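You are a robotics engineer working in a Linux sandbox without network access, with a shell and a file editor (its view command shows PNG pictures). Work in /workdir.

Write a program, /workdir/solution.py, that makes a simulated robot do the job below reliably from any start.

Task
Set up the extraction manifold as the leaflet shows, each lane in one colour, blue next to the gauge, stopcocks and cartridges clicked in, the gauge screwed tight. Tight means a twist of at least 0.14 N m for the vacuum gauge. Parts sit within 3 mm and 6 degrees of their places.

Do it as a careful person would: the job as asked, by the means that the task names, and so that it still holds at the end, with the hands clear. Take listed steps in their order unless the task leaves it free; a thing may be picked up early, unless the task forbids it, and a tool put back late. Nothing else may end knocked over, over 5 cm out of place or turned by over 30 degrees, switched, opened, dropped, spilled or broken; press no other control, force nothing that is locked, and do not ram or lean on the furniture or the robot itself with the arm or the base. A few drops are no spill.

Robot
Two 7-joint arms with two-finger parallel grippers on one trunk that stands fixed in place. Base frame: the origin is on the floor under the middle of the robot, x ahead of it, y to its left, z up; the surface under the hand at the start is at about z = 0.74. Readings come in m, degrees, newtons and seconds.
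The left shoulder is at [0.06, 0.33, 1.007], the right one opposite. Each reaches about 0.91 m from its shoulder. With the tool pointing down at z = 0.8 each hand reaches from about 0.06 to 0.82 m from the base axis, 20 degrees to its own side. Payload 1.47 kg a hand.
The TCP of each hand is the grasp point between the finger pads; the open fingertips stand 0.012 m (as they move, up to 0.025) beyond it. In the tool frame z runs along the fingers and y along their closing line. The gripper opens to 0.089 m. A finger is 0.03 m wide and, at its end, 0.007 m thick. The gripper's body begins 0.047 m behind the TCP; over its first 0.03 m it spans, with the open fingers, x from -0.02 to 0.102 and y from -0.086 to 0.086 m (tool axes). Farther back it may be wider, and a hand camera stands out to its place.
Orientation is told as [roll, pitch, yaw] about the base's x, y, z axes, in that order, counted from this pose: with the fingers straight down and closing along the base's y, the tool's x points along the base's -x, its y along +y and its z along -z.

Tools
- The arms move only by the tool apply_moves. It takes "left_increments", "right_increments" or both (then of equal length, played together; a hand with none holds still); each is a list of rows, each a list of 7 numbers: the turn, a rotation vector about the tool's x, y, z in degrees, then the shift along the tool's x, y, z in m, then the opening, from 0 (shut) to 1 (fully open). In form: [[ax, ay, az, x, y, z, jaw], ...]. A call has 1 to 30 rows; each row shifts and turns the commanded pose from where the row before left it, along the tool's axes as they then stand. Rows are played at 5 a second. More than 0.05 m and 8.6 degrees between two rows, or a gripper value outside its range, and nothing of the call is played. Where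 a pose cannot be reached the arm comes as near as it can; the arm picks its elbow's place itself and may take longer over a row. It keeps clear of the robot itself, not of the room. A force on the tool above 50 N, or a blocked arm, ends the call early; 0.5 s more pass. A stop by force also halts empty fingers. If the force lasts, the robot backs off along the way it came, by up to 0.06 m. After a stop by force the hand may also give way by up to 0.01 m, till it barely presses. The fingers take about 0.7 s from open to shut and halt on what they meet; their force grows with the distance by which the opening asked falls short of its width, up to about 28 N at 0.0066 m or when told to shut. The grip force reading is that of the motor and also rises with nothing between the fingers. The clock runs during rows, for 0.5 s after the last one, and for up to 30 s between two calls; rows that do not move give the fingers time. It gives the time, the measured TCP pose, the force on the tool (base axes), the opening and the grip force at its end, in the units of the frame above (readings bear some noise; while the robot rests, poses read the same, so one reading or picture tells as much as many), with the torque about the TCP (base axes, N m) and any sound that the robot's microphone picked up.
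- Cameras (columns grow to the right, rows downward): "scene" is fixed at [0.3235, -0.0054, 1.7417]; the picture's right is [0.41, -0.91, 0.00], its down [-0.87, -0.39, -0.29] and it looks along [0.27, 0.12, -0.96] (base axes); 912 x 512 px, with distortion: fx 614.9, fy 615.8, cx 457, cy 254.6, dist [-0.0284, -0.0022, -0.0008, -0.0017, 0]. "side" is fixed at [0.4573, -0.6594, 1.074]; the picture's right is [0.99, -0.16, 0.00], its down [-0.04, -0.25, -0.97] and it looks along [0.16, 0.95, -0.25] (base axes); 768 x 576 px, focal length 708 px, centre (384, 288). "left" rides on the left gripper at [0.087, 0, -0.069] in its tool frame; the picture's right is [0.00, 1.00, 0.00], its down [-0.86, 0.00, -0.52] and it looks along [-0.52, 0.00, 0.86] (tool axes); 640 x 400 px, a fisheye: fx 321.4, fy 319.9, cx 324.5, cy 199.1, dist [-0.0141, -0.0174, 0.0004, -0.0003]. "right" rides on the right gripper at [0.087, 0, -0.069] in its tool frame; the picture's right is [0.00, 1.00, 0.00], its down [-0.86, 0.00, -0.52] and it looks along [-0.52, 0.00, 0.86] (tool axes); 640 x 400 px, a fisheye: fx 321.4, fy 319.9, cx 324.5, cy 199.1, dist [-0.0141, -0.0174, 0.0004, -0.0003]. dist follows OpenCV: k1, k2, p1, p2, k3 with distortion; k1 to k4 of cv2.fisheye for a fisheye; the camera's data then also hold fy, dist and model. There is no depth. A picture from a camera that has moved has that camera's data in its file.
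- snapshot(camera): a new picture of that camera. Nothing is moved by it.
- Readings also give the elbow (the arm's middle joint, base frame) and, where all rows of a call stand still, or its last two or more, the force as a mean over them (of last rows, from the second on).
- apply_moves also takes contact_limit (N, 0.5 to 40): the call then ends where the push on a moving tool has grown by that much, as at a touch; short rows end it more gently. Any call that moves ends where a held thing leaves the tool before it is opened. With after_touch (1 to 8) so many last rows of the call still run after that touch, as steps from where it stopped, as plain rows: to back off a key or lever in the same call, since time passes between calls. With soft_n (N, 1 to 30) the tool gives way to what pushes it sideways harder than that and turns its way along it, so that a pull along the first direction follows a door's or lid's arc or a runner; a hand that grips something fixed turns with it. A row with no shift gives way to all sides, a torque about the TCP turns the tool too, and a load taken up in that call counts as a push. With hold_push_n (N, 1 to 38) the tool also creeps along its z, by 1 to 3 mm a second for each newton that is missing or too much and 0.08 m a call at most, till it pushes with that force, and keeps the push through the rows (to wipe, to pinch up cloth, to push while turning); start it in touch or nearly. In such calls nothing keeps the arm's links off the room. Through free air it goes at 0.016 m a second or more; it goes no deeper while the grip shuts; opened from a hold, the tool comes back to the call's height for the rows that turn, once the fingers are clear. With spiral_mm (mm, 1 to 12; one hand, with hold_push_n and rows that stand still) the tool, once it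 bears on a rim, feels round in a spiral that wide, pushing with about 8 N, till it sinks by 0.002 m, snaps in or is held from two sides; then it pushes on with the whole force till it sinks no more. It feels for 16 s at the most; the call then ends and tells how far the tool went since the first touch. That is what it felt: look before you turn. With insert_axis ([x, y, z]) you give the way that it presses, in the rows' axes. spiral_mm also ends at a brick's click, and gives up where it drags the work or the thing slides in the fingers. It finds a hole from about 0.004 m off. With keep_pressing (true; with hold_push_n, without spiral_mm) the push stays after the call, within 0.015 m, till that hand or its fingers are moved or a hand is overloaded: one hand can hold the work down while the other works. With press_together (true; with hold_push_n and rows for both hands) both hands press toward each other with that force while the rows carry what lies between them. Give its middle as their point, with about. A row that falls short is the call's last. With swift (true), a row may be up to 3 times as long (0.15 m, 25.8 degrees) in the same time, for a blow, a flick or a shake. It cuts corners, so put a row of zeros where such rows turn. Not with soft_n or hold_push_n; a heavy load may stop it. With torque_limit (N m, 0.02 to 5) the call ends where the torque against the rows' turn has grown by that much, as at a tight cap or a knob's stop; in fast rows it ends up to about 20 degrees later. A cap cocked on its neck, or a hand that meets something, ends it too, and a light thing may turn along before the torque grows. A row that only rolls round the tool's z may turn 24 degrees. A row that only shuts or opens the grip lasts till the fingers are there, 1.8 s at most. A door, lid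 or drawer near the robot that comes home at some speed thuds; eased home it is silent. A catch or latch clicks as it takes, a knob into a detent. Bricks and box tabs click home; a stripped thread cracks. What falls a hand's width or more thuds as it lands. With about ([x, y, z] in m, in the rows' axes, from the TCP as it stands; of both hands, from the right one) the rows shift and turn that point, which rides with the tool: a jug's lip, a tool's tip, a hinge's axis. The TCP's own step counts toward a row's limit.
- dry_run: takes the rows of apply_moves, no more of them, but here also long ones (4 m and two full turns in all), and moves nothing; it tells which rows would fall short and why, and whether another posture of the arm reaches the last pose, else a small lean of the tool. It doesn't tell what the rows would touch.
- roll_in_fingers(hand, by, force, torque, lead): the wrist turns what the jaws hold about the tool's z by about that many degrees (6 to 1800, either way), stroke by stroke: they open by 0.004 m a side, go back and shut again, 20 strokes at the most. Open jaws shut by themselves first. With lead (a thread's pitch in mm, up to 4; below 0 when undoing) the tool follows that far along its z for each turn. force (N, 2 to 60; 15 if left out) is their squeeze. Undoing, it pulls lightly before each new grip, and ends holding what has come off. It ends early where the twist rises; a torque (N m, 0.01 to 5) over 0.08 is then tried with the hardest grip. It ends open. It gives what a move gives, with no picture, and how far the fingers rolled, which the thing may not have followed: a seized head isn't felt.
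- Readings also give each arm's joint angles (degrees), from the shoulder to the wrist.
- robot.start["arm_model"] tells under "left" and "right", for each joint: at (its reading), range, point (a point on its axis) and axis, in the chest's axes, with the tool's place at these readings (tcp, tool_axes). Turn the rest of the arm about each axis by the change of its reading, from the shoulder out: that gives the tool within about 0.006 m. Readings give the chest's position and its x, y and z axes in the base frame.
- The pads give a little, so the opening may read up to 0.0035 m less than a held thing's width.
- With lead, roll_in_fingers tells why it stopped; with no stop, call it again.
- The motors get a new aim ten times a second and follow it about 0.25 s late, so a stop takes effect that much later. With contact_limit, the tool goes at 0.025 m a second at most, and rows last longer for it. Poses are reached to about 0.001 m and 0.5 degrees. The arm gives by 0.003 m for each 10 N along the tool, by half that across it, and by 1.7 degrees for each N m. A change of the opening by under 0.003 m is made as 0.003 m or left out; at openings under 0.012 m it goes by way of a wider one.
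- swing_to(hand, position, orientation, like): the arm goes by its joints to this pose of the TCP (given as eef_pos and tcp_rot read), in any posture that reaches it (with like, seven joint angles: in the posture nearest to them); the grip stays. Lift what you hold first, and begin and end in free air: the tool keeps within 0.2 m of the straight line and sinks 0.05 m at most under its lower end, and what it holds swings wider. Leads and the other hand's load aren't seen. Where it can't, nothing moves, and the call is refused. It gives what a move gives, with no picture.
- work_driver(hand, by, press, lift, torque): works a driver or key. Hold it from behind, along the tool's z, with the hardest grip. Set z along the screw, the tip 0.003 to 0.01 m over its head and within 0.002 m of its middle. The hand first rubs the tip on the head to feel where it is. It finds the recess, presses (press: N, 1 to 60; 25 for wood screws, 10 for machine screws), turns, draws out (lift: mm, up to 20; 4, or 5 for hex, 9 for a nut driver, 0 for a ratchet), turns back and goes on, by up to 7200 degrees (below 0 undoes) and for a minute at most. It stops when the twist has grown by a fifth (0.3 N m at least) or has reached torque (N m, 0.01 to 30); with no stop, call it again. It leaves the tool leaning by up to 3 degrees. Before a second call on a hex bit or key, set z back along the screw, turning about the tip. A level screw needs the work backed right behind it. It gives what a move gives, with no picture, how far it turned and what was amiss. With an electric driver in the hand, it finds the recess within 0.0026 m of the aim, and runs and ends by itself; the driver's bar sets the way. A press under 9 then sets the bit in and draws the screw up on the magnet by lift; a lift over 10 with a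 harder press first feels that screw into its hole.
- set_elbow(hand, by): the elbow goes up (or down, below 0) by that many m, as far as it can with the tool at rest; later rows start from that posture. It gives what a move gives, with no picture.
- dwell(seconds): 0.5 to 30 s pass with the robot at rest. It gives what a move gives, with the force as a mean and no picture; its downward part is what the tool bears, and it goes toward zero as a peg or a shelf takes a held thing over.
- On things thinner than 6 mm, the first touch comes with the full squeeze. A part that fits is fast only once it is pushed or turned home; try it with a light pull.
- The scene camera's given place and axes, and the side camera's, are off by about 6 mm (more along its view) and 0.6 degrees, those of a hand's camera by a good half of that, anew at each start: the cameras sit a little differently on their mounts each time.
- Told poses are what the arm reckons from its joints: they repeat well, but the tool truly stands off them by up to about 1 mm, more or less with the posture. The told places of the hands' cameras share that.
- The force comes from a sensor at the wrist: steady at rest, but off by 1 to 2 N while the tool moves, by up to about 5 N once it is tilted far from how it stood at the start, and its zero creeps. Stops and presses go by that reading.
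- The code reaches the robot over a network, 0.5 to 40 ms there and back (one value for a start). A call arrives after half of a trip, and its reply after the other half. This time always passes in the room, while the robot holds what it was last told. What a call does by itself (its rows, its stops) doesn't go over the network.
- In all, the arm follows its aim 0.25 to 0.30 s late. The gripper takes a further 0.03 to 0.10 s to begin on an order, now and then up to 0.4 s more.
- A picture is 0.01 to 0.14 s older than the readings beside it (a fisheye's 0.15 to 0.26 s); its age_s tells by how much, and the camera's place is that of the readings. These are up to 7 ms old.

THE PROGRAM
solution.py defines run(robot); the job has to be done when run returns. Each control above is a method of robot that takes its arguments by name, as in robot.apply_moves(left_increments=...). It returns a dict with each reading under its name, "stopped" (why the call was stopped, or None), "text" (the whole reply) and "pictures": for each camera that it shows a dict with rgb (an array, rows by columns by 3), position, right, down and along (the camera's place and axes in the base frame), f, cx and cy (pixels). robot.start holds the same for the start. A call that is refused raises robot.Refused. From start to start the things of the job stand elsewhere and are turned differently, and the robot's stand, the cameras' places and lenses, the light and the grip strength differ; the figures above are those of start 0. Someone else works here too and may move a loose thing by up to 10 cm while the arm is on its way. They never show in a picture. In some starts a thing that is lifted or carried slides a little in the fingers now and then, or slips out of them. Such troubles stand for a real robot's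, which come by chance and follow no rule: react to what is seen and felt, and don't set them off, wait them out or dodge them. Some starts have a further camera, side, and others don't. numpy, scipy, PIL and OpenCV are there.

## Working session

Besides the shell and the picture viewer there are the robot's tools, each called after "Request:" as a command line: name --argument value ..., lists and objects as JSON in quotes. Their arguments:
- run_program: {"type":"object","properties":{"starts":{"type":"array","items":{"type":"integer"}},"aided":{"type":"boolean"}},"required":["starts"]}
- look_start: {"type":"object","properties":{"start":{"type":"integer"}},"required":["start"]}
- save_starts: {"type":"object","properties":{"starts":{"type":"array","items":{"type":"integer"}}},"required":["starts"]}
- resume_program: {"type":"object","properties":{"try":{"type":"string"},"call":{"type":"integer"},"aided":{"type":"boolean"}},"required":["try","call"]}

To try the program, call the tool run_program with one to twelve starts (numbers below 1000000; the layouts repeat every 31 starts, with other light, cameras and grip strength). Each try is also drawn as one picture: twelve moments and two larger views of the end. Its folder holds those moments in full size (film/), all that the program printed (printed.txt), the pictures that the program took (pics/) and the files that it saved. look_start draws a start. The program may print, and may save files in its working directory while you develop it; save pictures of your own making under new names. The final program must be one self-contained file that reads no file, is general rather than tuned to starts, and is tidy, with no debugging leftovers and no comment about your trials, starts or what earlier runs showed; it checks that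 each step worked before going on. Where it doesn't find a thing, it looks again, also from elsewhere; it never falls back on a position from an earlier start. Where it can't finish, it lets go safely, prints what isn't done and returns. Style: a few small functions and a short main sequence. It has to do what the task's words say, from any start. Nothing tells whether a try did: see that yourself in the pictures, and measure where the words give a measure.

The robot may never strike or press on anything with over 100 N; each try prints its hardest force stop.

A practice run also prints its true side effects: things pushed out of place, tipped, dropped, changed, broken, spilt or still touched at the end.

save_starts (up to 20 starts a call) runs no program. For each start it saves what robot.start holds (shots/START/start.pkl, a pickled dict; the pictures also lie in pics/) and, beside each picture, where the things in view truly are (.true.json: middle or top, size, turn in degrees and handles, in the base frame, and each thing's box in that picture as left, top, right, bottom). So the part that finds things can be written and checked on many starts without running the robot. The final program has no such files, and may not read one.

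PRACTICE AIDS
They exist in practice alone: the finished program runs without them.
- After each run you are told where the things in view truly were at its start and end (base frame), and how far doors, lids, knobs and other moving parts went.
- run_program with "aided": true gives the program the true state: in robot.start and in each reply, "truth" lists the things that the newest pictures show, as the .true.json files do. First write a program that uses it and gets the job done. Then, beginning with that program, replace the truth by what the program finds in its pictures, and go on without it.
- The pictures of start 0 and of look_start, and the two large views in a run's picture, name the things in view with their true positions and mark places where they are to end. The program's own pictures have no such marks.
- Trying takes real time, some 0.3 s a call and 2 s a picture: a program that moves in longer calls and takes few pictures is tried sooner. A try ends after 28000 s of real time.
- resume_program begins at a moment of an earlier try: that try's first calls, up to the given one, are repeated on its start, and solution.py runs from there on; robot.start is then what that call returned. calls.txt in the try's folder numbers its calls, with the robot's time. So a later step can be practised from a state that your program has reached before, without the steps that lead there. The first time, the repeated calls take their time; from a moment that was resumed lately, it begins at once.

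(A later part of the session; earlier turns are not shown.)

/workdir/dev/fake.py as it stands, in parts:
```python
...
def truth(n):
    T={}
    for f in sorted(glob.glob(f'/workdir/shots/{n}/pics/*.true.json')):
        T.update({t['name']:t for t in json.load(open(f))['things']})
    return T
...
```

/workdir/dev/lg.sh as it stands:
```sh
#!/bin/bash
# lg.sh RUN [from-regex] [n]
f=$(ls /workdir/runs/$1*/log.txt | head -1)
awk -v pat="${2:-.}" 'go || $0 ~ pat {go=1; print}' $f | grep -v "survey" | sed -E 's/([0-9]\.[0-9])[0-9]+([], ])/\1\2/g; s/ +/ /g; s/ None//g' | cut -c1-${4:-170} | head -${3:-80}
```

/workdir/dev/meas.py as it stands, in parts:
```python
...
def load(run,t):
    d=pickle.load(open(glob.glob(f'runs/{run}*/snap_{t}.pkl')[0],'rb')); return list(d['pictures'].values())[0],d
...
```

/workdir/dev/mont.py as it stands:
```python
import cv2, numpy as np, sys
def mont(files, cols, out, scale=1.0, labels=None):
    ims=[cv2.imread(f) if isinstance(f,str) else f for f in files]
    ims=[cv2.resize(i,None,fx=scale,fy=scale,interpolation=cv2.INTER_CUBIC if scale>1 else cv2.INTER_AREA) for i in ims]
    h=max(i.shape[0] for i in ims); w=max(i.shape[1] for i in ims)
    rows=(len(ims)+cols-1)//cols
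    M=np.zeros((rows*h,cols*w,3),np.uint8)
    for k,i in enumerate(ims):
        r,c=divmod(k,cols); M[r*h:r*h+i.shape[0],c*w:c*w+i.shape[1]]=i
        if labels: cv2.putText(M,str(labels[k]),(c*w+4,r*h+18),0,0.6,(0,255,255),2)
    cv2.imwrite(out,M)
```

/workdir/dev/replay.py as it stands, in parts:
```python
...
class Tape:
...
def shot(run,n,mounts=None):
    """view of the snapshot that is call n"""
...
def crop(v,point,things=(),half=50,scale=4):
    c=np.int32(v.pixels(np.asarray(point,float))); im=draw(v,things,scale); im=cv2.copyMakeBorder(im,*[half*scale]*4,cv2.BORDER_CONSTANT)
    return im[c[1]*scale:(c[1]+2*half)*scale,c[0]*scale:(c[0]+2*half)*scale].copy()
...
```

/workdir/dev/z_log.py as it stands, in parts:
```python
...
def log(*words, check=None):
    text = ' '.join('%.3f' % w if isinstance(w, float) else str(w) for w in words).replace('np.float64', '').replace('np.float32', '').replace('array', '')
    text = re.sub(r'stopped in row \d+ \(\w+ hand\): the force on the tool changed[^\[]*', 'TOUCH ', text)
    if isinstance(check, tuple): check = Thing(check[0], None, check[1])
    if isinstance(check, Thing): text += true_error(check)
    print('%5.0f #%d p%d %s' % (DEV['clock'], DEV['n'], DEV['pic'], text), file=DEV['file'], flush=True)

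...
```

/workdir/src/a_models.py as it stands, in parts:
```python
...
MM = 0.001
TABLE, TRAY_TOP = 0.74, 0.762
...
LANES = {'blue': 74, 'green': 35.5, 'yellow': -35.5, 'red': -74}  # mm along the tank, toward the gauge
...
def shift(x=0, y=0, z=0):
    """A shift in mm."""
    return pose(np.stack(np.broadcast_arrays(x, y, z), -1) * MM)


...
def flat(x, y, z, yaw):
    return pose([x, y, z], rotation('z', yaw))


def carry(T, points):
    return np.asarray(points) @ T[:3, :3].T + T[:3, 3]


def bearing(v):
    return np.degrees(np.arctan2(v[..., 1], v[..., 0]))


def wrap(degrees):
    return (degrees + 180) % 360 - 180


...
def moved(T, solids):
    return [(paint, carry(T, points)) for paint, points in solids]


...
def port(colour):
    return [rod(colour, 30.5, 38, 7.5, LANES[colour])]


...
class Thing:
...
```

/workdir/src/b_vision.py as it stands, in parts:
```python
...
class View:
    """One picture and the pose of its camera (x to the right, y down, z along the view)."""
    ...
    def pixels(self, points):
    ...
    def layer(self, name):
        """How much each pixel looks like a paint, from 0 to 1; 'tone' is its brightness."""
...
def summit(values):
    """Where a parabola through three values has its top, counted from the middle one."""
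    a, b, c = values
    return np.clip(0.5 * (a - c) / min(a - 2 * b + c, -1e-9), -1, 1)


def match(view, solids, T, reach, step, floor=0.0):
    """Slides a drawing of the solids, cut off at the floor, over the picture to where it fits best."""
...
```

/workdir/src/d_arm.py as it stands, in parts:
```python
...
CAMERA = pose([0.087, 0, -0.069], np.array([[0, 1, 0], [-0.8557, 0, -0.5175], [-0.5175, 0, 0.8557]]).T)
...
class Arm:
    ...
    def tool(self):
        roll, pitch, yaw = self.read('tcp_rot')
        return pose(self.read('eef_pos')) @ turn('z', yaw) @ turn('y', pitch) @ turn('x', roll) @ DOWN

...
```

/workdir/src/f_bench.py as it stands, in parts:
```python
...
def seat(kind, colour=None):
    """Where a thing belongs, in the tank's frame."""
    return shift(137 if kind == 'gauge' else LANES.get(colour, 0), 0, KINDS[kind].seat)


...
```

View /workdir/view/a.png

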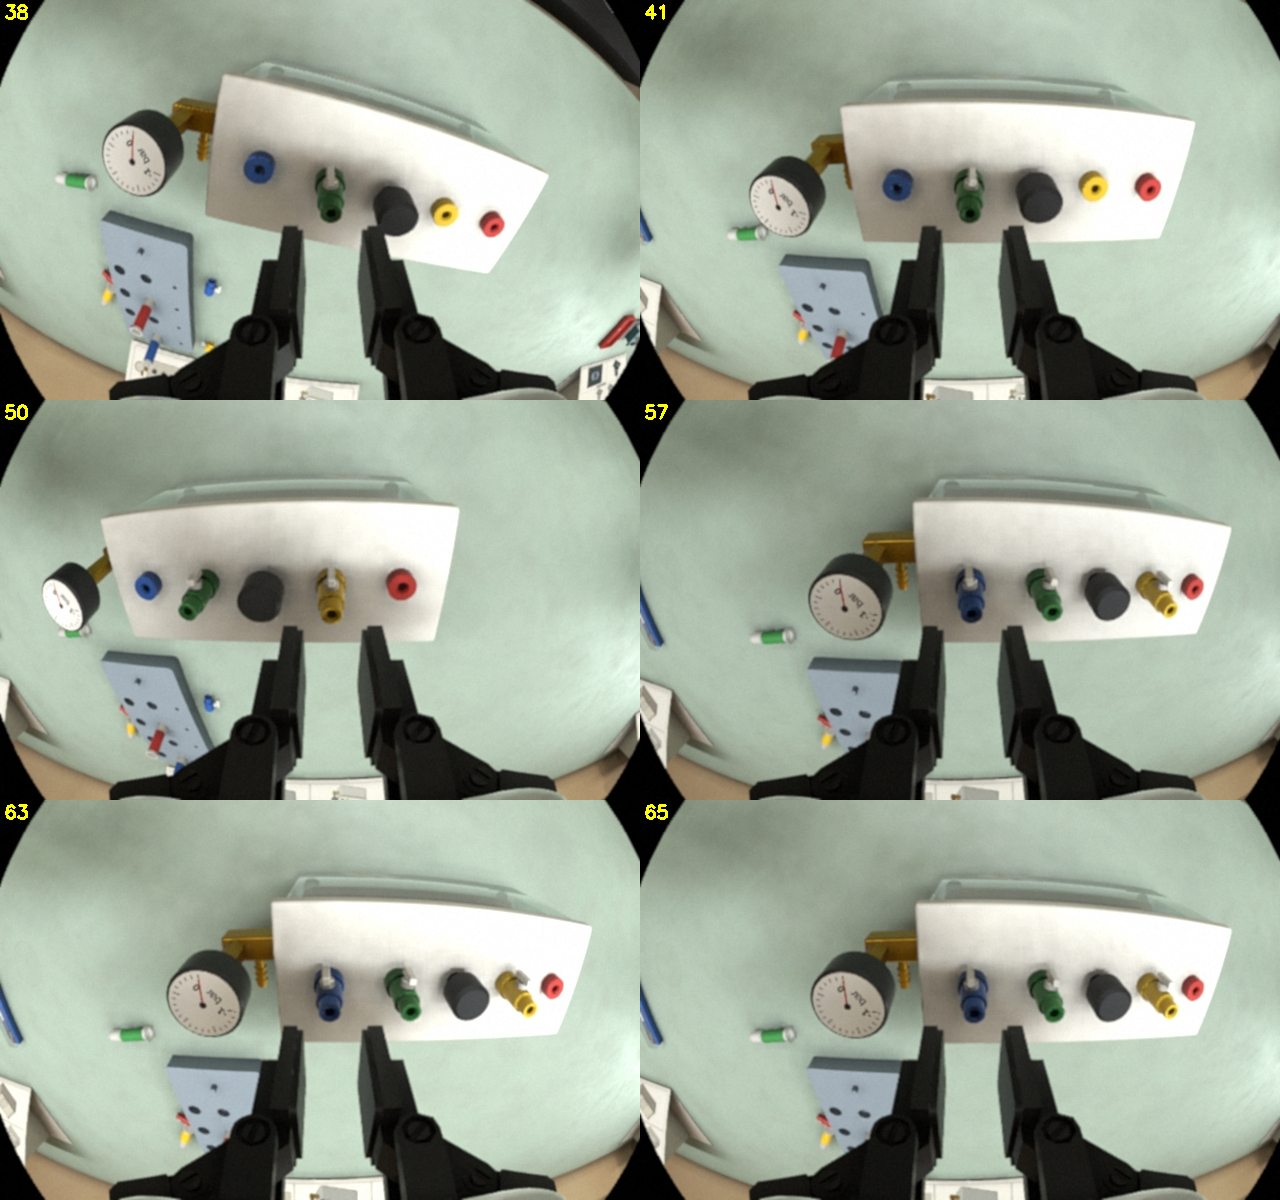

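```bash
cd /workdir && cat > dev/v1.py <<'E'
from replay import *
run='016_start4'
ims=[]
for n,c in ((227,'green'),(244,'green'),(317,'yellow'),(365,'blue'),(398,'blue'),(349,'blue')):
    v=shot(run,n); t=v.truth[f'{c} stopcock']; p=np.array(t['middle'] if 'middle' in t else t['top'])
    a=crop(v,p,half=40,scale=4)
    cc=np.int32(v.pixels(p)); sl=np.s_[cc[1]-40:cc[1]+40,cc[0]-40:cc[0]+40]
    b=cv2.resize(np.uint8(np.clip(v.rgb[sl][...,::-1]*1.5,0,255)),None,fx=4,fy=4,interpolation=cv2.INTER_CUBIC)
    l=cv2.cvtColor(cv2.resize(np.uint8(v.layer(c)[sl]*255),None,fx=4,fy=4,interpolation=cv2.INTER_NEAREST),cv2.COLOR_GRAY2BGR)
    ims.append(np.vstack([a,b,l]))
    print(c, v.rgb[cc[1],cc[0]-5], v.rgb[cc[1]+8,cc[0]], v.picture['rgb'][cc[1]+8,cc[0]])
cv2.imwrite('/workdir/view/a.png',np.hstack(ims)[:, :1920])
E
cd dev && python3 v1.py
```

```text
Traceback (most recent call last):
  File "/workdir/dev/v1.py", line 5, in <module>
    v=shot(run,n); t=v.truth[f'{c} stopcock']; p=np.array(t['middle'] if 'middle' in t else t['top'])
                                                                                            ~^^^^^^^
KeyError: 'top'
```

View /workdir/view/a.png

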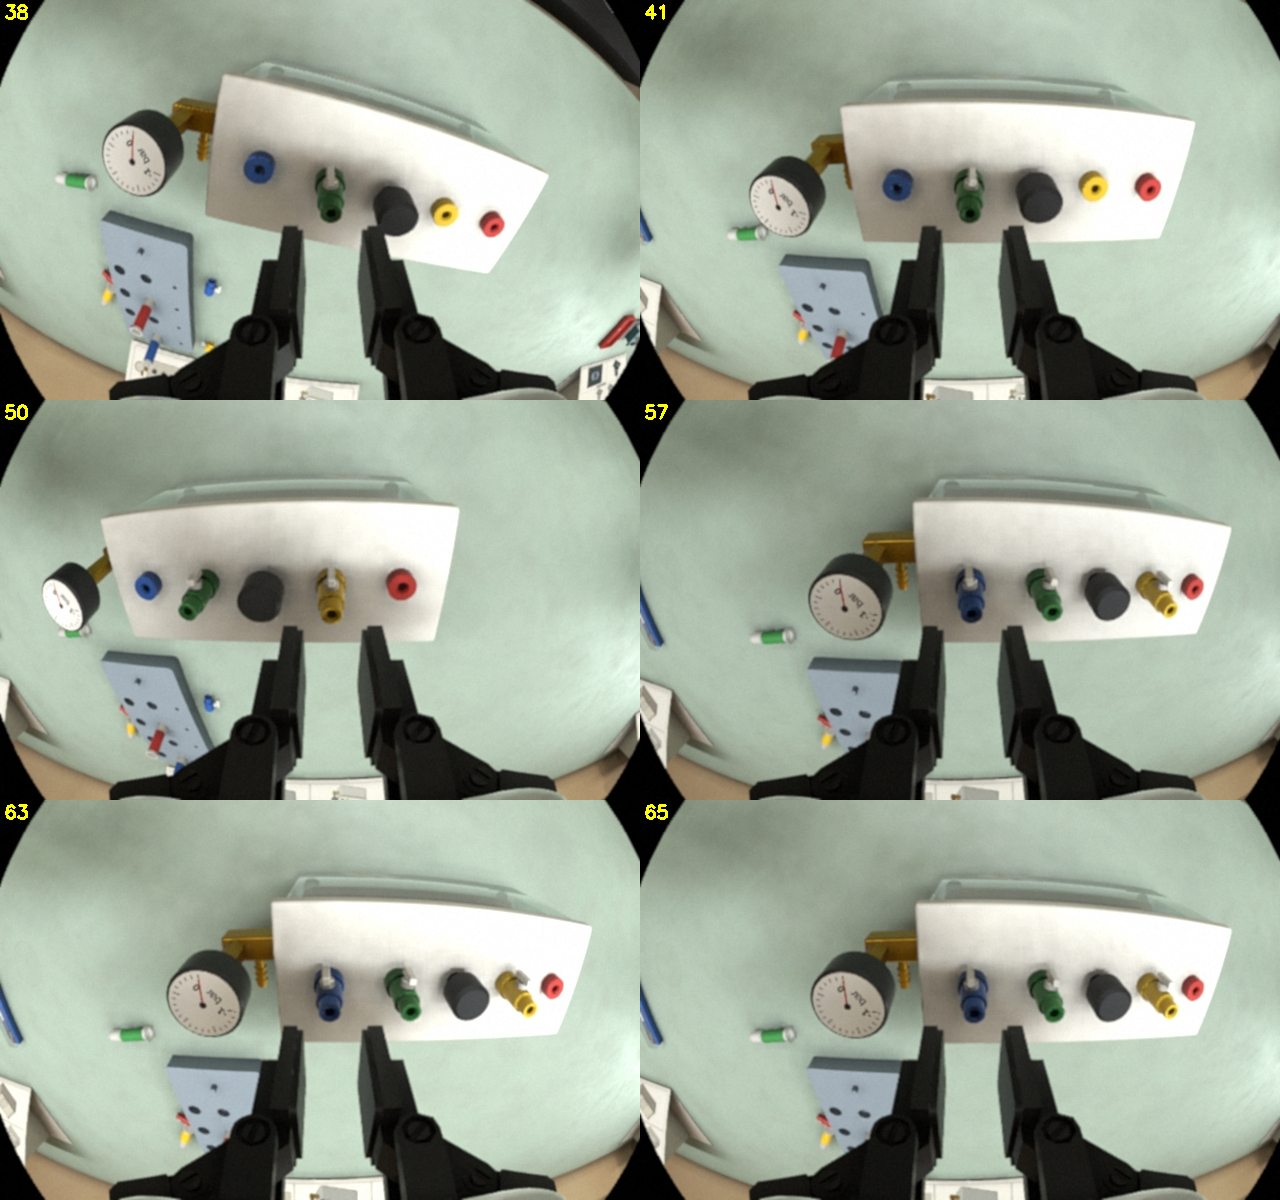

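```bash
cd /workdir && cat dev/z_log.py; cd dev; python3 - <<'E'
from replay import *
v=shot('016_start4',227); print(v.truth['green stopcock'])
E
```

```text
# ---- development wrapper
import sys, pickle, time, traceback, os, re
np.set_printoptions(precision=3, suppress=True, linewidth=200)
NAMES = {'tube': 'collection tube', 'rack': 'tube rack', 'lid': 'manifold lid', 'tank': 'manifold tank', 'gauge': 'vacuum gauge'}
MID = {'tube': 34, 'stopcock': 8.5, 'cartridge': 29, 'rack': 38, 'lid': 28, 'gauge': 18, 'tank': 55}
DEV = {'file': None, 'robot': None, 'clock': 0, 'truth': {}, 'n': 0, 'tape': [], 'bench': None, 'pic': 0}

def true_error(thing):
    t = DEV['truth'].get(((thing.colour + ' ') if thing.colour else '') + NAMES.get(thing.kind, thing.kind))
    if not t: return ''
    c = carry(thing.pose, [0.024 * (thing.kind == 'tank'), 0, MID[thing.kind] * MM])
    yaw = wrap(bearing(thing.pose[:3, 0]) + (thing.twist or 0) - t['yaw'] + 90 * (thing.kind == 'stopcock'))
    if thing.kind == 'stopcock' and thing.twist is not None: c = carry(thing.pose @ turn('z', thing.twist), [0.00335, 0, 0.0085])
    show = thing.kind in ('rack', 'lid', 'tank') or thing.kind == 'stopcock' and not thing.lying
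    return ' [err %s%s%s]' % (((c - t['centre']) / MM).round(1), ' yaw %.1f' % yaw * show, ' tilt %s' % t['tilt'] * (t['tilt'] not in (0, 90)))

def log(*words, check=None):
    text = ' '.join('%.3f' % w if isinstance(w, float) else str(w) for w in words).replace('np.float64', '').replace('np.float32', '').replace('array', '')
    text = re.sub(r'stopped in row \d+ \(\w+ hand\): the force on the tool changed[^\[]*', 'TOUCH ', text)
    if isinstance(check, tuple): check = Thing(check[0], None, check[1])
    if isinstance(check, Thing): text += true_error(check)
    print('%5.0f #%d p%d %s' % (DEV['clock'], DEV['n'], DEV['pic'], text), file=DEV['file'], flush=True)

class Taped:
    def __init__(self, robot): self._r, self.start, self.Refused = robot, robot.start, robot.Refused
    def __getattr__(self, name):
        def call(**kw):
            DEV['n'] += 1
            try: reply = getattr(self._r, name)(**kw)
            except self.Refused as e:
                DEV['tape'].append((name, kw, str(e))); log('REFUSED', name, e); raise
            DEV['tape'].append((name, kw, reply)); DEV['clock'] = reply.get('clock', DEV['clock'])
            if name == 'snapshot': DEV['pic'] += 1
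            if reply.get('truth'): DEV['truth'].update({t['name']: t for t in reply['truth']})
            if 'hold_push_n' in kw or name == 'roll_in_fingers' or reply.get('stopped') and 'contact_limit' not in kw:
                log('   text:', [l for l in reply['text'].split('\n') if not l.startswith(('left', 'right', 'chest', 'clock'))])
            return reply
        return call

def checkpoint(bench, steps):
    if DEV.get('state'):
        import zlib, base64
        s = pickle.loads(zlib.decompress(base64.b64decode(DEV.pop('state'))))
        bench.tank, bench.tray = Thing('tank', None, s['tank']), Thing('tray', None, s['tray'])
        bench.loose, bench.fitted = [Thing(**t) for t in s['loose']], [Thing(**t) for t in s['fitted']]
        bench.scene_error, bench.backdrop = s['err'], s['backdrop']
        (bench.left.mount, bench.right.mount), (bench.left.gap, bench.right.gap) = s['mounts'], s['gaps']
        del steps[:len(steps) - s.get('left', 8)]; DEV['n'] = s.get('n', 189); DEV['resumed'] = s
    elif bench.tank and type(bench.robot._r).__name__ != 'Tape':
        b = bench
        pickle.dump(dict(tank=b.tank.pose, tray=b.tray.pose, loose=[vars(t) for t in b.loose], fitted=[vars(t) for t in b.fitted], err=b.scene_error,
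                         mounts=(b.left.mount, b.right.mount), gaps=(b.left.gap, b.right.gap), backdrop=b.backdrop, left=len(steps), n=DEV['n']), open(f"state_{DEV['n']}.pkl", 'wb'))
    log('=====', steps[0][1])
    if len(steps) <= DEV.get('stop', 0): raise SystemError('dev stop')

main_run = run
def run(robot):
    DEV['file'] = open('log.txt', 'w'); t0 = time.process_time()
    try: main_run(Taped(robot))
    except Exception:
        log('CRASH', ' | '.join(f'{f.name}:{f.lineno}' for f in traceback.extract_tb(sys.exc_info()[2])), repr(sys.exc_info()[1])); print('CRASH', repr(sys.exc_info()[1])[:200])
    finally:
        log('END cpu', time.process_time() - t0)
        if type(robot).__name__ != 'Tape': pickle.dump((dict(robot.start), DEV['tape']), open('tape.pkl', 'wb')); pickle.dump(DEV.get('resumed'), open('resumed.pkl', 'wb'))
{'name': 'green stopcock', 'centre': [0.357, 0.07, 0.868], 'size': [0.013, 0.02, 0.031], 'yaw': -74.0, 'tilt': 0, 'foot_top_z': [0.852, 0.883]}
```

```bash
cd /workdir/dev && sed -i "s/t\['middle'\] if 'middle' in t else t\['top'\]/t['centre']/" v1.py && python3 v1.py
```

```text
green [56.975 54.914 47.239] [22.797 35.934 22.144] [31 53 30]
green [42.446 47.603 35.992] [24.281 36.633 22.462] [33 54 30]
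yellow [72.728 55.214 33.383] [78.78  56.516 19.504] [106  84  27]
blue [43.252 42.531 52.666] [20.202 27.854 46.162] [25 38 57]
blue [52.903 47.732 48.906] [24.22  29.038 47.616] [35 45 68]
blue [77.849 72.903 80.039] [26.237 40.057 72.993] [33 56 94]
```

View /workdir/view/a.png

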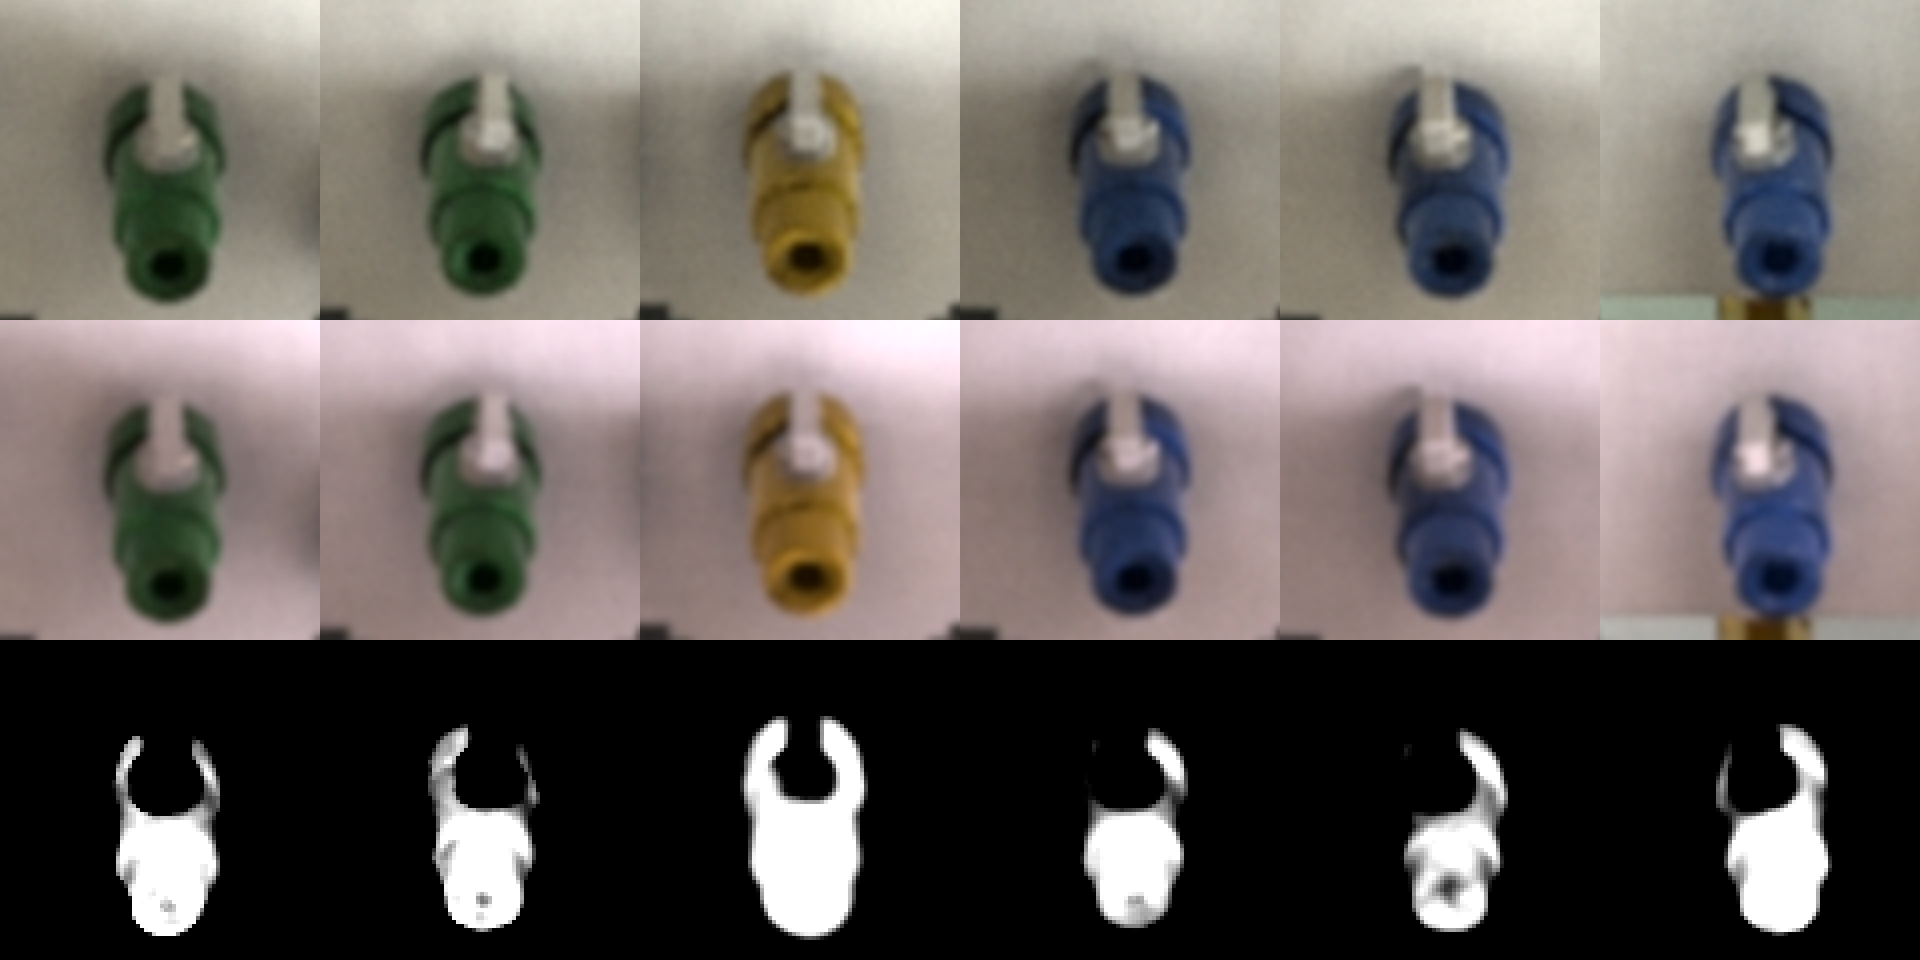

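```bash
cd /workdir/dev && cat > v2.py <<'E'
from replay import *
out=[]
for d in sorted(glob.glob('/workdir/runs/01[1-6]*')):
    run=os.path.basename(d)
    try: t=Tape(run)
    except Exception as e: print(run,e); continue
    last=sorted(glob.glob(d+'/state_*.pkl'),key=lambda f:int(f.split('_')[-1][:-4]))
    st=pickle.load(open(last[-1],'rb')) if last else pickle.load(open(d+'/resumed.pkl','rb'))
    if not st: continue
    prev=None; truth={}
    for i,(name,k,r) in enumerate(t.tape):
        if isinstance(r,str): continue
        truth.update({x['name']:x for x in r.get('truth',[])})
        if name!='snapshot': prev=r; continue
        cam=k['camera']
        if cam=='scene' or prev is None: continue
        a=Arm(t,cam); a.reply=prev; camera=a.tool@st['mounts'][cam=='right']
        now={x['name']:x for x in r.get('truth',[])}
        lid=now.get('manifold lid')
        if not lid or lid['centre'][2]<0.84: continue
        T=flat(*lid['centre'][:2],TABLE,lid['yaw'])
        for c in LANES:
            p=carry(T,[LANES[c]*MM,0,0.13])
            q=carry(inv(a.tool),p)
            if np.hypot(q[0],q[1])<0.006 and q[2]<0.1:
                s=now.get(f'{c} stopcock'); there=bool(s and norm(np.array(s['centre'])-p)<0.009 and s['tilt']<5)
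                cart=now.get(f'{c} cartridge'); cart=bool(cart and cart['centre'][2]>0.89)
                out.append(dict(run=run,n=i+1+t.base,pic=r['pictures'][cam],camera=camera,tool=a.tool,T=T,colour=c,there=there,yaw=s and s['yaw'],cart=cart,z=s and s['centre'][2]))
pickle.dump(out,open('/workdir/dev/onlid.pkl','wb'))
print(len(out),sum(o['there'] for o in out),sum(o['cart'] for o in out))
E
python3 v2.py
cat > v3.py <<'E'
from replay import *
D=pickle.load(open('/workdir/dev/onlid.pkl','rb'))
_layer=View.layer
def layer(s,name):
    if name=='ink' and name not in s.layers: s.layers[name]=(-np.log(s.rgb.min(-1)+8)/K).astype(np.float32)
    return _layer(s,name)
View.layer=layer
K=float(sys.argv[1])
def inked(solids): return [('ink' if p in LANES else 'none',x) for p,x in solids]
errs=[]
for o in D:
    if o['cart']: continue
    v=View(o['pic'],o['camera']); c=o['colour']
    T=shift(1,-1)@o['T']@seat('stopcock',c); under=moved(inv(seat('stopcock',c))@seat('lid'),port(c))
    sc=Thing('stopcock',c,T)
    rough=match(v,inked(sc.solids+under),T,0.006,0.6*MM); empty=match(v,inked(under),T,0.006,0.6*MM)
    def fit(tw): return match(v,inked(replace(sc,twist=tw).solids+under),rough.pose,1.2*MM,0.3*MM)
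    tws=np.arange(0,360,15); w=[fit(t).weight for t in tws]; tw=tws[np.argmax(w)]
    tws=tw+np.arange(-12,13,3); w=[fit(t).weight for t in tws]; k=np.clip(np.argmax(w),1,len(w)-2); tw=tws[k]+3*summit(w[k-1:k+2])
    f=fit(tw)
    yaw=bearing(o['T'][:3,0])
    if o['there']:
        err=wrap(yaw+tw-o['yaw']+90); face=wrap(o['yaw']-90-bearing(o['tool'][:3,0])); errs.append((face,err))
        print(o['run'],o['n'],c,'rough %.2f %.3f empty %.2f %.3f fit %.2f face %4.0f err %5.1f'%(rough.score,rough.weight,empty.score,empty.weight,f.score,face,err))
    else: print(o['run'],o['n'],c,'rough %.2f %.3f empty %.2f %.3f fit %.2f  EMPTY'%(rough.score,rough.weight,empty.score,empty.weight,f.score))
e=np.array(errs); m=np.abs(e[:,0])<20; print(m.sum(),e[m,1].mean(),e[m,1].std(),np.abs(e[m,1]).max())
E
python3 v3.py 0.3
```

```text
011_start0 [Errno 2] No such file or directory: '/workdir/runs/011_start0/tape.pkl'Traceback (most recent call last):
  File "/workdir/dev/v2.py", line 8, in <module>
    st=pickle.load(open(last[-1],'rb')) if last else pickle.load(open(d+'/resumed.pkl','rb'))
                                                                 ~~~~^^^^^^^^^^^^^^^^^^^^^^^
FileNotFoundError: [Errno 2] No such file or directory: '/workdir/runs/012_start4/resumed.pkl'
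Traceback (most recent call last):
  File "/workdir/dev/v3.py", line 2, in <module>
    D=pickle.load(open('/workdir/dev/onlid.pkl','rb'))
                  ~~~~^^^^^^^^^^^^^^^^^^^^^^^^^^^^^^^
FileNotFoundError: [Errno 2] No such file or directory: '/workdir/dev/onlid.pkl'
```

```bash
cd /workdir/dev && sed -i "s|else pickle.load(open(d+'/resumed.pkl','rb'))|else pickle.load(open(d+'/resumed.pkl','rb')) if os.path.exists(d+'/resumed.pkl') else None|" v2.py && python3 v2.py && python3 v3.py 0.3
```

```text
011_start0 [Errno 2] No such file or directory: '/workdir/runs/011_start0/tape.pkl'
41 34 0
015_start0 215 blue rough 0.79 0.107 empty 0.60 0.063 fit 0.81 face  -12 err   0.6
015_start0 225 blue rough 0.93 0.126 empty 0.71 0.074 fit 0.87 face   -0 err  -1.5
015_start0 236 blue rough 0.90 0.123 empty 0.71 0.075 fit 0.85 face    3 err  -1.0
016_start26 247 green rough 0.92 0.121 empty 0.71 0.073 fit 0.84 face  -11 err   1.1
016_start26 257 green rough 0.91 0.120 empty 0.77 0.080 fit 0.84 face   -6 err  -0.4
016_start26 268 green rough 0.92 0.121 empty 0.72 0.075 fit 0.87 face   -2 err  -0.2
016_start26 313 yellow rough 0.77 0.102 empty 0.75 0.077 fit 0.69 face   -9 err  -0.5
016_start26 323 yellow rough 0.95 0.125 empty 0.81 0.084 fit 0.83 face    0 err  -1.3
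016_start26 333 yellow rough 0.93 0.123 empty 0.82 0.085 fit 0.85 face    0 err  -0.4
016_start26 354 blue rough 0.86 0.113 empty 0.68 0.070 fit 0.77 face   -1 err  -0.7
016_start26 365 blue rough 0.87 0.115 empty 0.71 0.073 fit 0.83 face    3 err  -1.3
016_start26 386 red rough 0.92 0.120 empty 0.73 0.075 fit 0.81 face    2 err  -1.5
016_start26 397 red rough 0.93 0.122 empty 0.78 0.080 fit 0.84 face   -0 err  -0.7
016_start4 207 green rough 0.52 0.072 empty 1.10 0.117 fit 0.52  EMPTY
016_start4 227 green rough 0.86 0.118 empty 0.63 0.068 fit 0.83 face    0 err  -0.9
016_start4 230 green rough 0.89 0.122 empty 0.75 0.080 fit 0.81 face  -82 err 176.9
016_start4 233 green rough 0.80 0.109 empty 0.57 0.061 fit 0.81 face   -7 err  -1.0
016_start4 244 green rough 0.83 0.115 empty 0.65 0.069 fit 0.83 face   -5 err  -1.5
016_start4 284 yellow rough 0.58 0.079 empty 1.20 0.129 fit 0.54  EMPTY
016_start4 307 yellow rough 0.72 0.098 empty 0.60 0.065 fit 0.71 face  -11 err  -1.6
016_start4 317 yellow rough 0.90 0.124 empty 0.73 0.078 fit 0.78 face    1 err  -1.8
016_start4 327 yellow rough 0.90 0.125 empty 0.74 0.080 fit 0.78 face    1 err  -0.2
016_start4 349 blue rough 0.73 0.100 empty 0.76 0.082 fit 0.69 face   13 err  -2.8
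016_start4 352 blue rough 0.97 0.133 empty 0.76 0.081 fit 0.89 face   86 err 150.7
016_start4 355 blue rough 0.72 0.100 empty 0.69 0.075 fit 0.72 face   13 err  -2.2
016_start4 365 blue rough 0.84 0.116 empty 0.65 0.070 fit 0.76 face    4 err  -0.3
016_start4 368 blue rough 0.89 0.121 empty 0.83 0.089 fit 0.74 face -144 err -50.5
016_start4 380 blue rough 0.80 0.110 empty 0.66 0.071 fit 0.72 face    1 err  -0.1
016_start4 384 blue rough 0.92 0.123 empty 0.80 0.085 fit 0.86 face -112 err -60.0
016_start4 387 blue rough 0.69 0.095 empty 0.47 0.050 fit 0.76 face   31 err  -2.9
016_start4 398 blue rough 0.81 0.111 empty 0.71 0.077 fit 0.80 face    8 err  -1.4
016_start4 407 blue rough 0.77 0.105 empty 0.68 0.072 fit 0.76 face    8 err  -0.9
016_start4 463 blue rough 1.06 0.144 empty 0.88 0.094 fit 0.91 face -172 err -10.9
016_start4 467 blue rough 0.78 0.108 empty 0.64 0.069 fit 0.77 face    8 err  -1.8
016_start4 476 blue rough 0.78 0.107 empty 0.67 0.073 fit 0.77 face    8 err  -1.9
016_start4 524 blue rough 0.85 0.117 empty 0.74 0.079 fit 0.82 face    8 err  -2.0
016_start8 226 green rough 0.44 0.060 empty 0.94 0.101 fit 0.49  EMPTY
016_start8 252 green rough 0.44 0.060 empty 0.95 0.102 fit 0.49  EMPTY
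016_start8 277 green rough 0.45 0.061 empty 0.94 0.100 fit 0.50  EMPTY
016_start8 303 green rough 0.44 0.060 empty 0.96 0.102 fit 0.49  EMPTY
016_start8 328 green rough 0.45 0.062 empty 0.98 0.104 fit 0.50  EMPTY
28 -1.016296874565302 0.8400702756047005 2.800380271459744
```

```bash
cd /workdir && grep -A22 "===== the blue cartridge" runs/016_start26/log.txt | cut -c1-260; cat dev/tp.py; python3 dev/tp.py 016_start26 404 413 "blue cartridge"
```

```text
  697 #397 p55 ===== the blue cartridge
  702 #400 p56 hover the blue cartridge 3.393 False ((0.7892087), ([-2.855,  0.105,  0.   ]), None) [err [-0.9 -1.6  0.5] tilt 88]
  702 #400 p56 plan right 2.501 direct 0.031 [0.6 0.7 0.3] [ 0.2  0.3 -0.9]
  706 #402 p56 descended [ 0.006  0.409 -1.296] None
  708 #403 p56 gripped the blue cartridge 0.015 0.019 0.031
  709 #404 p56 lifted 0.015 [err [-1.3 -1.2  0. ] tilt 88]
  715 #408 p57 measure cartridge 4 4 4 [-1.58  -0.777  0.59 ] [err [ 0.1 -1.4  0.6] yaw -0.4]
  722 #414 p57   lower [-0.102  0.237  6.556] TOUCH [-0.5  0.2  2.1]  [err [ 0.1 -0.2 -5.5]]
  724 #415 p57   lower [-0.502  0.137  3.956] TOUCH [-0.5  0.   1.5]  [err [ 0.1 -0.2 -2.5]]
  741 #416 p57    text: ['the right tool went since the first touch: [0.0001, 0.0008, 0.0005]', 'heard: pop']
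  741 #416 p57   lower [-0.202  0.937  4.456] None [-0.4 -0.4 10. ] heard: pop [err [ 0.1 -1.2 -3.5] tilt 1]
  747 #423 p58 measure cartridge 4 4 4 [0.4   0.606 0.926] [err [ 1.  -1.6  0.9] yaw 1.1]
  756 #429 p58   lower [ 0.544 -0.167 -6.044] None [-0.5  0.1  0.6] heard: pop [err [-0.7  0.7  7.5] tilt 1]
  759 #430 p58 press [ 0.399 -0.056  0.902] None [-0.5 -0.3  3.8] heard: pop
  763 #431 p58 press [ 0.399 -0.055  0.895] None [-3.1 -1.8 27. ] heard: pop
  767 #433 p58 TROUBLE the blue cartridge does not hold fast
  774 #438 p59 survey the blue cartridge@[ 0.329 -0.019  0.749] the blue stopcock@[ 0.367 -0.019  0.856] the green cartridge@[ 0.566 -0.348  0.749] the yellow cartridge@[ 0.684 -0.296  0.749] the red cartridge@[ 0.648 -0.311  0.749] tank 0.56 tray 0.87 [err [ 
  781 #442 p60 inspect the blue cartridge 0.1903325 0.032 0.49205026 0.042 [-1.85   0.738  0.   ] [err [37.7 -6.1 53.5] tilt 94]
  781 #442 p60 TROUBLE the blue cartridge cannot be gripped where it is
  788 #447 p61 survey the blue cartridge@[ 0.329 -0.019  0.749] the blue stopcock@[ 0.367 -0.019  0.856] the green cartridge@[ 0.566 -0.348  0.749] the yellow cartridge@[ 0.684 -0.296  0.749] the red cartridge@[ 0.648 -0.311  0.749] tank 0.64 tray 0.89 [err [ 
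  796 #451 p62 inspect the blue cartridge 0.19851346 0.033 0.49270555 0.042 [-2.366  1.847  0.   ] [err [37.6 -5.9 53.5] tilt 94]
  796 #451 p62 TROUBLE the blue cartridge cannot be gripped where it is
  803 #456 p63 survey the blue cartridge@[ 0.329 -0.019  0.749] the blue stopcock@[ 0.367 -0.019  0.856] the green cartridge@[ 0.566 -0.348  0.749] the yellow cartridge@[ 0.684 -0.296  0.749] the red cartridge@[ 0.648 -0.311  0.749] tank 0.65 tray 0.87 [err [ 
import sys,glob,pickle,numpy as np
np.set_printoptions(precision=4,suppress=True,linewidth=200)
start,tape=pickle.load(open(glob.glob(f'/workdir/runs/{sys.argv[1]}*/tape.pkl')[0],'rb'))
a,b=int(sys.argv[2]),int(sys.argv[3]); name=sys.argv[4] if len(sys.argv)>4 else None
for i in range(a,min(b,len(tape))+1):
    n,k,r=tape[i-1]
    if isinstance(r,str): print(i,n,'REFUSED',r); continue
    h=k.get('hand') or k.get('camera') or ('left' if 'left_increments' in k else 'right')
    if n=='snapshot': print(i,n,h); continue
    t=[x for x in r.get('truth',[]) if name and x['name']==name]
    print(i,'%.0f'%r['clock'],n[:5],h[0],{x:y for x,y in k.items() if x in('contact_limit','hold_push_n','spiral_mm','soft_n')} or '',np.array(r[h+'_eef_pos']),np.array(r[h+'_tcp_rot']).round(0),'F',np.array(r[h+'_ft_force']),'w',r[h+'_grip_width'],r[h+'_finger_force'],(r['stopped'] or '')[:0 if not r['stopped'] else 15],[l for l in r['text'].split('\n') if 'heard' in l] or '',*[(x['centre'],x['yaw'],x['tilt']) for x in t])
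404 709 apply r  [ 0.7985 -0.2719  0.7887] [  -0.   20. -132.] F [-0.3  0.3  0. ] w 0.0152 27.9   ([0.804, -0.266, 0.768], 23.0, 88)
405 711 swing r  [ 0.5952 -0.0247  0.9249] [  -7.   10. -150.] F [ 0.   0.1 -0.2] w 0.0152 27.5   ([0.597, -0.02, 0.903], 0.0, 78)
406 713 swing r  [0.3166 0.017  0.9323] [  -0.    0. -167.] F [0.  0.  0.2] w 0.0152 28.0   ([0.317, 0.017, 0.91], 11.0, 68)
407 715 apply r  [0.3166 0.0169 0.9322] [  -0.    0. -167.] F [0.  0.1 0.1] w 0.0152 27.5   ([0.317, 0.017, 0.91], 11.0, 68)
408 snapshot right
409 716 swing r  [ 0.331  -0.0073  0.9355] [  -2.  -12. -179.] F [0.1 0.2 0.5] w 0.0152 27.9   ([0.327, -0.007, 0.914], -3.0, 57)
410 718 swing r  [ 0.369  -0.0433  0.9436] [ -2. -53. 152.] F [-0.3  0.1  0. ] w 0.0152 27.9   ([0.354, -0.035, 0.93], -30.0, 15)
411 718 swing r  [ 0.3962 -0.0553  0.9447] [  0. -68. 143.] F [-0.4  0.   0.6] w 0.0152 28.2   ([0.38, -0.043, 0.936], -38.0, 0)
412 719 apply r  [ 0.3963 -0.0557  0.9443] [  0. -68. 142.] F [-0.5  0.1  0.6] w 0.0152 28.0   ([0.38, -0.043, 0.936], -38.0, 0)
413 721 apply r {'contact_limit': 4} [ 0.3966 -0.0557  0.9316] [ -0. -68. 143.] F [-0.4  0.   0.6] w 0.0152 28.2   ([0.38, -0.043, 0.923], -38.0, 1)
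```

```bash
cd /workdir && dev/lg.sh 016_start8 "green stopcock" 40 170
```

```text
 20 #12 p4 calibrate left 12 12 [ 1.0 3.2 -5.6] [-0.1 0.0 0.0] [err [ 0.9 0. -0. ] yaw -0.2]
 20 #12 p4 calibrate left 12 12 [ 1.0 3.2 -5.6 ] [-0.1 0.0 0.0] [err [ 0.9 0. -0. ] yaw -0.2]
 24 #14 p5 ===== the rack
 31 #17 p6 hover the rack 2.3 False (1.0, ([0.4, 0.2, 0. ]),) [err [1.3 0.3 0. ] yaw -0.2]
 31 #17 p6 plan left 1.9 direct 0.0 [ 0.9 0.3 -0.2] [-0.2 -0. -1. ]
 35 #19 p6 descended [-0.0 -0.6 0.2]
 37 #20 p6 gripped the rack 0.0 0.0 0.030
 38 #21 p6 lifted 0.0 [err [ 1.1 0.4 -0.3] yaw -0.2]
 45 #26 p7 measure rack 4 4 5 [ 0.3 3.0 -0.0 ] [err [-0.7 0.1 -0.1] yaw 0.3]
 45 #26 p7 in hand 4 [0.5 0.0 0.6 ] -0.007
 54 #30 p7 lower [ 0.0 -0.3 0.6 ] TOUCH [-0.1 0.3 -0.1] [err [-0.2 0.3 0. ] yaw 0.3]
 59 #35 p8 inspect the rack 0.8 0.1 0 0 [1.1 0.0 0. ] [err [0.9 0.3 0. ] yaw 0.3]
 59 #35 p8 FITTED the rack [err [0.9 0.3 0. ] yaw 0.3]
 59 #35 p8 ===== moving the tank
 59 #35 p8 tank goal 0 [0. 0. 0.] [0.4 0.0 0.7 ] 6.5 44.285
 59 #35 p8 tank goal 1 [0. 0. 0.] [0.4 0.0 0.7 ] 6.5 44.285
 59 #35 p8 tank goal 4 [0. 0. 0.] [0.4 0.0 0.7 ] 6.5 44.285
 63 #38 p9 measure 6 6 6 [0.4 1.8 2.1] [err [-1.5 -0.1 2.2] yaw 0.1]
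 77 #44 p9 drag [ 0.5 -0.5 2.1 ] [ 3.7 1.4 -6.3] 0.0
 85 #50 p10 measure 6 6 6 [ 0.4 -1.0 1.2] [err [1.1 0.2 1.3] yaw -0.0]
 85 #50 p10 ===== finding the small parts
 100 #61 p13 calibrate right 12 12 [-0.5 0.5 -2.6] [-0.0 -0.0 0.0] [err [-0.6 0.1 -0. ] yaw -0.1]
 100 #61 p13 calibrate right 12 12 [-0.6 0.6 -2.6] [-0.0 0. 0.0 ] [err [-0.6 0.1 -0. ] yaw -0.2]
 110 #67 p15 ===== the blue tube
 115 #70 p16 hover the blue tube 2.8 False ((0.88476527), ([-1.4, 1.3, 0. ]),) [err [ 0.2 -0.5 0. ]]
 115 #70 p16 plan right 2.7 direct 0.0 [-0.3 1. -0. ] [ 0. -0. -1.]
 120 #72 p16 descended [-0.0 0.7 1.2]
 121 #73 p16 gripped the blue tube 0.0 0.0 0.028
 122 #74 p16 lifted 0.0 [err [ 0.4 -0.5 0.3]]
 128 #79 p17 measure tube 4 4 4 [-0.2 1.2 -0.1] [err [ 0. -0.4 -0.1] yaw -0.2]
 138 #83 p17 lower [-0.4 -0.8 -0.7] TOUCH [0.8 0.2 0.7] [err [0.7 0.2 0. ] tilt 1]
 144 #88 p18 inspect the blue tube 0.6 0.1 0.6 0.0 [-0.5 -0.7 0. ] [err [ 0.2 -0.5 0. ]]
 144 #88 p18 FITTED the blue tube [err [ 0.2 -0.5 0. ]]
 144 #88 p18 ===== the green tube
 150 #91 p19 hover the green tube 2.1 False ((0.8034076), ([-1.4, 2.0, 0. ]),) [err [0.2 0.4 0. ]]
 150 #91 p19 plan right 1.3 direct 0.0 [-0.3 -1. -0.2] [ 0. 0.2 -1. ]
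 154 #93 p19 descended [ 0.1 -0.1 0.3]
 156 #94 p19 gripped the green tube 0.0 0.0 0.028
 157 #95 p19 lifted 0.0 [err [-0.2 0.5 0.1] tilt 1]
 162 #100 p20 measure tube 3 3 3 [ 1.1 -1.6 -0.0] [err [ 0.8 0.5 -0.1] yaw -0.4]
```

```bash
cd /workdir && python3 dev/tp.py 016_start26 414 418 "blue cartridge";  python3 dev/tp.py 016_start26 413 418 "blue stopcock" | cut -d' ' -f1 --complement | sed 's/.*(\[/([/'; grep -A12 "===== the green stopcock" runs/016_start8/log.txt | cut -c1-220
```

```text
414 722 apply r {'contact_limit': 4} [ 0.3962 -0.0554  0.9251] [  0. -69. 142.] F [-0.5  0.2  2.1] w 0.0152 27.7 stopped in row   ([0.38, -0.043, 0.917], -38.0, 0)
415 724 apply r {'contact_limit': 9} [ 0.3958 -0.0555  0.9225] [ -1. -68. 143.] F [-0.5  0.   1.5] w 0.0152 27.6 stopped in row   ([0.38, -0.043, 0.914], -38.0, 0)
416 741 apply r {'hold_push_n': 8, 'spiral_mm': 4} [ 0.3961 -0.0547  0.923 ] [ -1. -68. 144.] F [-0.4 -0.4 10. ] w 0.0148 27.7  ['heard: pop'] ([0.38, -0.042, 0.915], -40.0, 1)
417 742 apply r  [ 0.3953 -0.0551  0.9409] [ -1. -68. 144.] F [-0.3  0.2  0.3] w 0.0148 27.9   ([0.379, -0.043, 0.932], -40.0, 1)
418 743 swing r  [ 0.3983 -0.0545  0.9612] [ -6. -66. 149.] F [-0.3  0.1  0.4] w 0.0148 27.5   ([0.383, -0.042, 0.952], -40.0, 4)
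([0.375, -0.044, 0.867], -74.0, 0)
([0.376, -0.044, 0.867], -74.0, 0)
([0.376, -0.044, 0.867], -74.0, 0)
([0.377, -0.043, 0.868], -90.0, 0)
([0.379, -0.041, 0.883], -88.0, 17)
([0.385, -0.04, 0.903], -88.0, 19)
  392 #201 p33 ===== the green stopcock
  396 #204 p34 hover the green stopcock 6.591 False None
  400 #208 p35 hover the green stopcock 1.164 False ((0.82300895), ([-1.312, -0.244,  0.   ]), np.int64(345)) [err [ 7.  -1.6  0.5] yaw 169.0]
  400 #208 p35 plan right 1.301 direct 0.025 [ 1.  -0.3 -0. ] [-0.  0. -1.]
  404 #211 p36 hover the green stopcock 1.301 False ((0.6177029), ([-1.026, -0.001,  0.   ]), np.int64(279)) [err [ 3.3 -4.1  0.5] yaw 103.0]
  404 #211 p36 plan right 1.064 direct 0.025 [ 0.2 -1.  -0. ] [-0.  0. -1.]
  408 #214 p37 hover the green stopcock 1.064 False ((0.6971678), ([1.441, 1.22 , 0.   ]), np.int64(351)) [err [ 7.5 -0.   0.5] yaw 175.0]
  408 #214 p37 plan right 1.152 direct 0.025 [ 0.9 -0.4 -0. ] [-0.  0. -1.]
  412 #217 p38 hover the green stopcock 1.152 False ((0.6438464), ([-1.662, -0.55 ,  0.   ]), np.int64(262)) [err [ 2.1 -3.4  0.5] yaw 86.0]
  412 #217 p38 plan right 1.179 direct 0.025 [-0.1 -1.  -0. ] [ 0.  0. -1.]
  412 #217 p38 TROUBLE the green stopcock could not be picked up
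  420 #222 p39 survey the blue cartridge@[ 0.738 -0.095  0.793] the blue stopcock@[ 0.602 -0.044  0.772] the green stopcock@[ 0.588 -0.254  0.746] the green stopcock@[ 0.695 -0.05   0.772] the yellow cartridge@[ 0.833 -0
  428 #226 p40 inspect the green stopcock 0.417119 0.058 0.9061097 0.097 [-0.015  2.874  0.   ] [err [-280.8  177.7   97. ] yaw -67.5]
```

```bash
cd /workdir/dev && cat > v4.py <<'E'
from replay import *
out=[]
for d in sorted(glob.glob('/workdir/runs/0*')):
    run=os.path.basename(d)
    if not os.path.exists(d+'/tape.pkl'): continue
    start,tape=pickle.load(open(d+'/tape.pkl','rb'))
    prev=None
    for i,(name,k,r) in enumerate(tape):
        if isinstance(r,str): continue
        if name!='snapshot': prev=r; continue
        cam=k['camera']
        if cam=='scene' or prev is None: continue
        a=Arm(type('R',(),{'start':start}),cam); a.reply=prev; camera=a.tool@CAMERA
        now={x['name']:x for x in r.get('truth',[])}
        for c in LANES:
            s=now.get(f'{c} stopcock')
            if s and s['tilt']<5 and abs(s['centre'][2]-0.7705)<0.003:
                T=flat(*s['centre'][:2],0.762,s['yaw']-90)@shift(-3.35)
                v=View(r['pictures'][cam],camera); dist=norm(T[:3,3]-v.eye); px=v.pixels(T[:3,3])
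                if dist<0.27 and 120<px[0]<520 and 30<px[1]<235:
                    out.append(dict(run=run,n=i+1,pic=r['pictures'][cam],camera=camera,T=T,colour=c,dist=dist))
pickle.dump(out,open('/workdir/dev/intray.pkl','wb'))
print(len(out)); import collections; print(collections.Counter((o['run'],o['colour']) for o in out))
ims=[]
for o in out[::max(1,len(out)//24)][:24]:
    v=View(o['pic'],o['camera']); ims.append(crop(v,o['T'][:3,3]+[0,0,0.01],half=30,scale=4))
mont(ims,8,'/workdir/view/a.png',1)
E
python3 v4.py
```

```text
100
Counter({('016_start8', 'green'): 29, ('013_start0', 'red'): 16, ('016_start8', 'red'): 15, ('016_start8', 'blue'): 10, ('013_start3', 'red'): 7, ('016_start26', 'blue'): 6, ('016_start26', 'red'): 5, ('016_start4', 'green'): 5, ('012_start0', 'red'): 3, ('015_start0', 'red'): 2, ('012_start0', 'yellow'): 1, ('015_start0', 'yellow'): 1})
```

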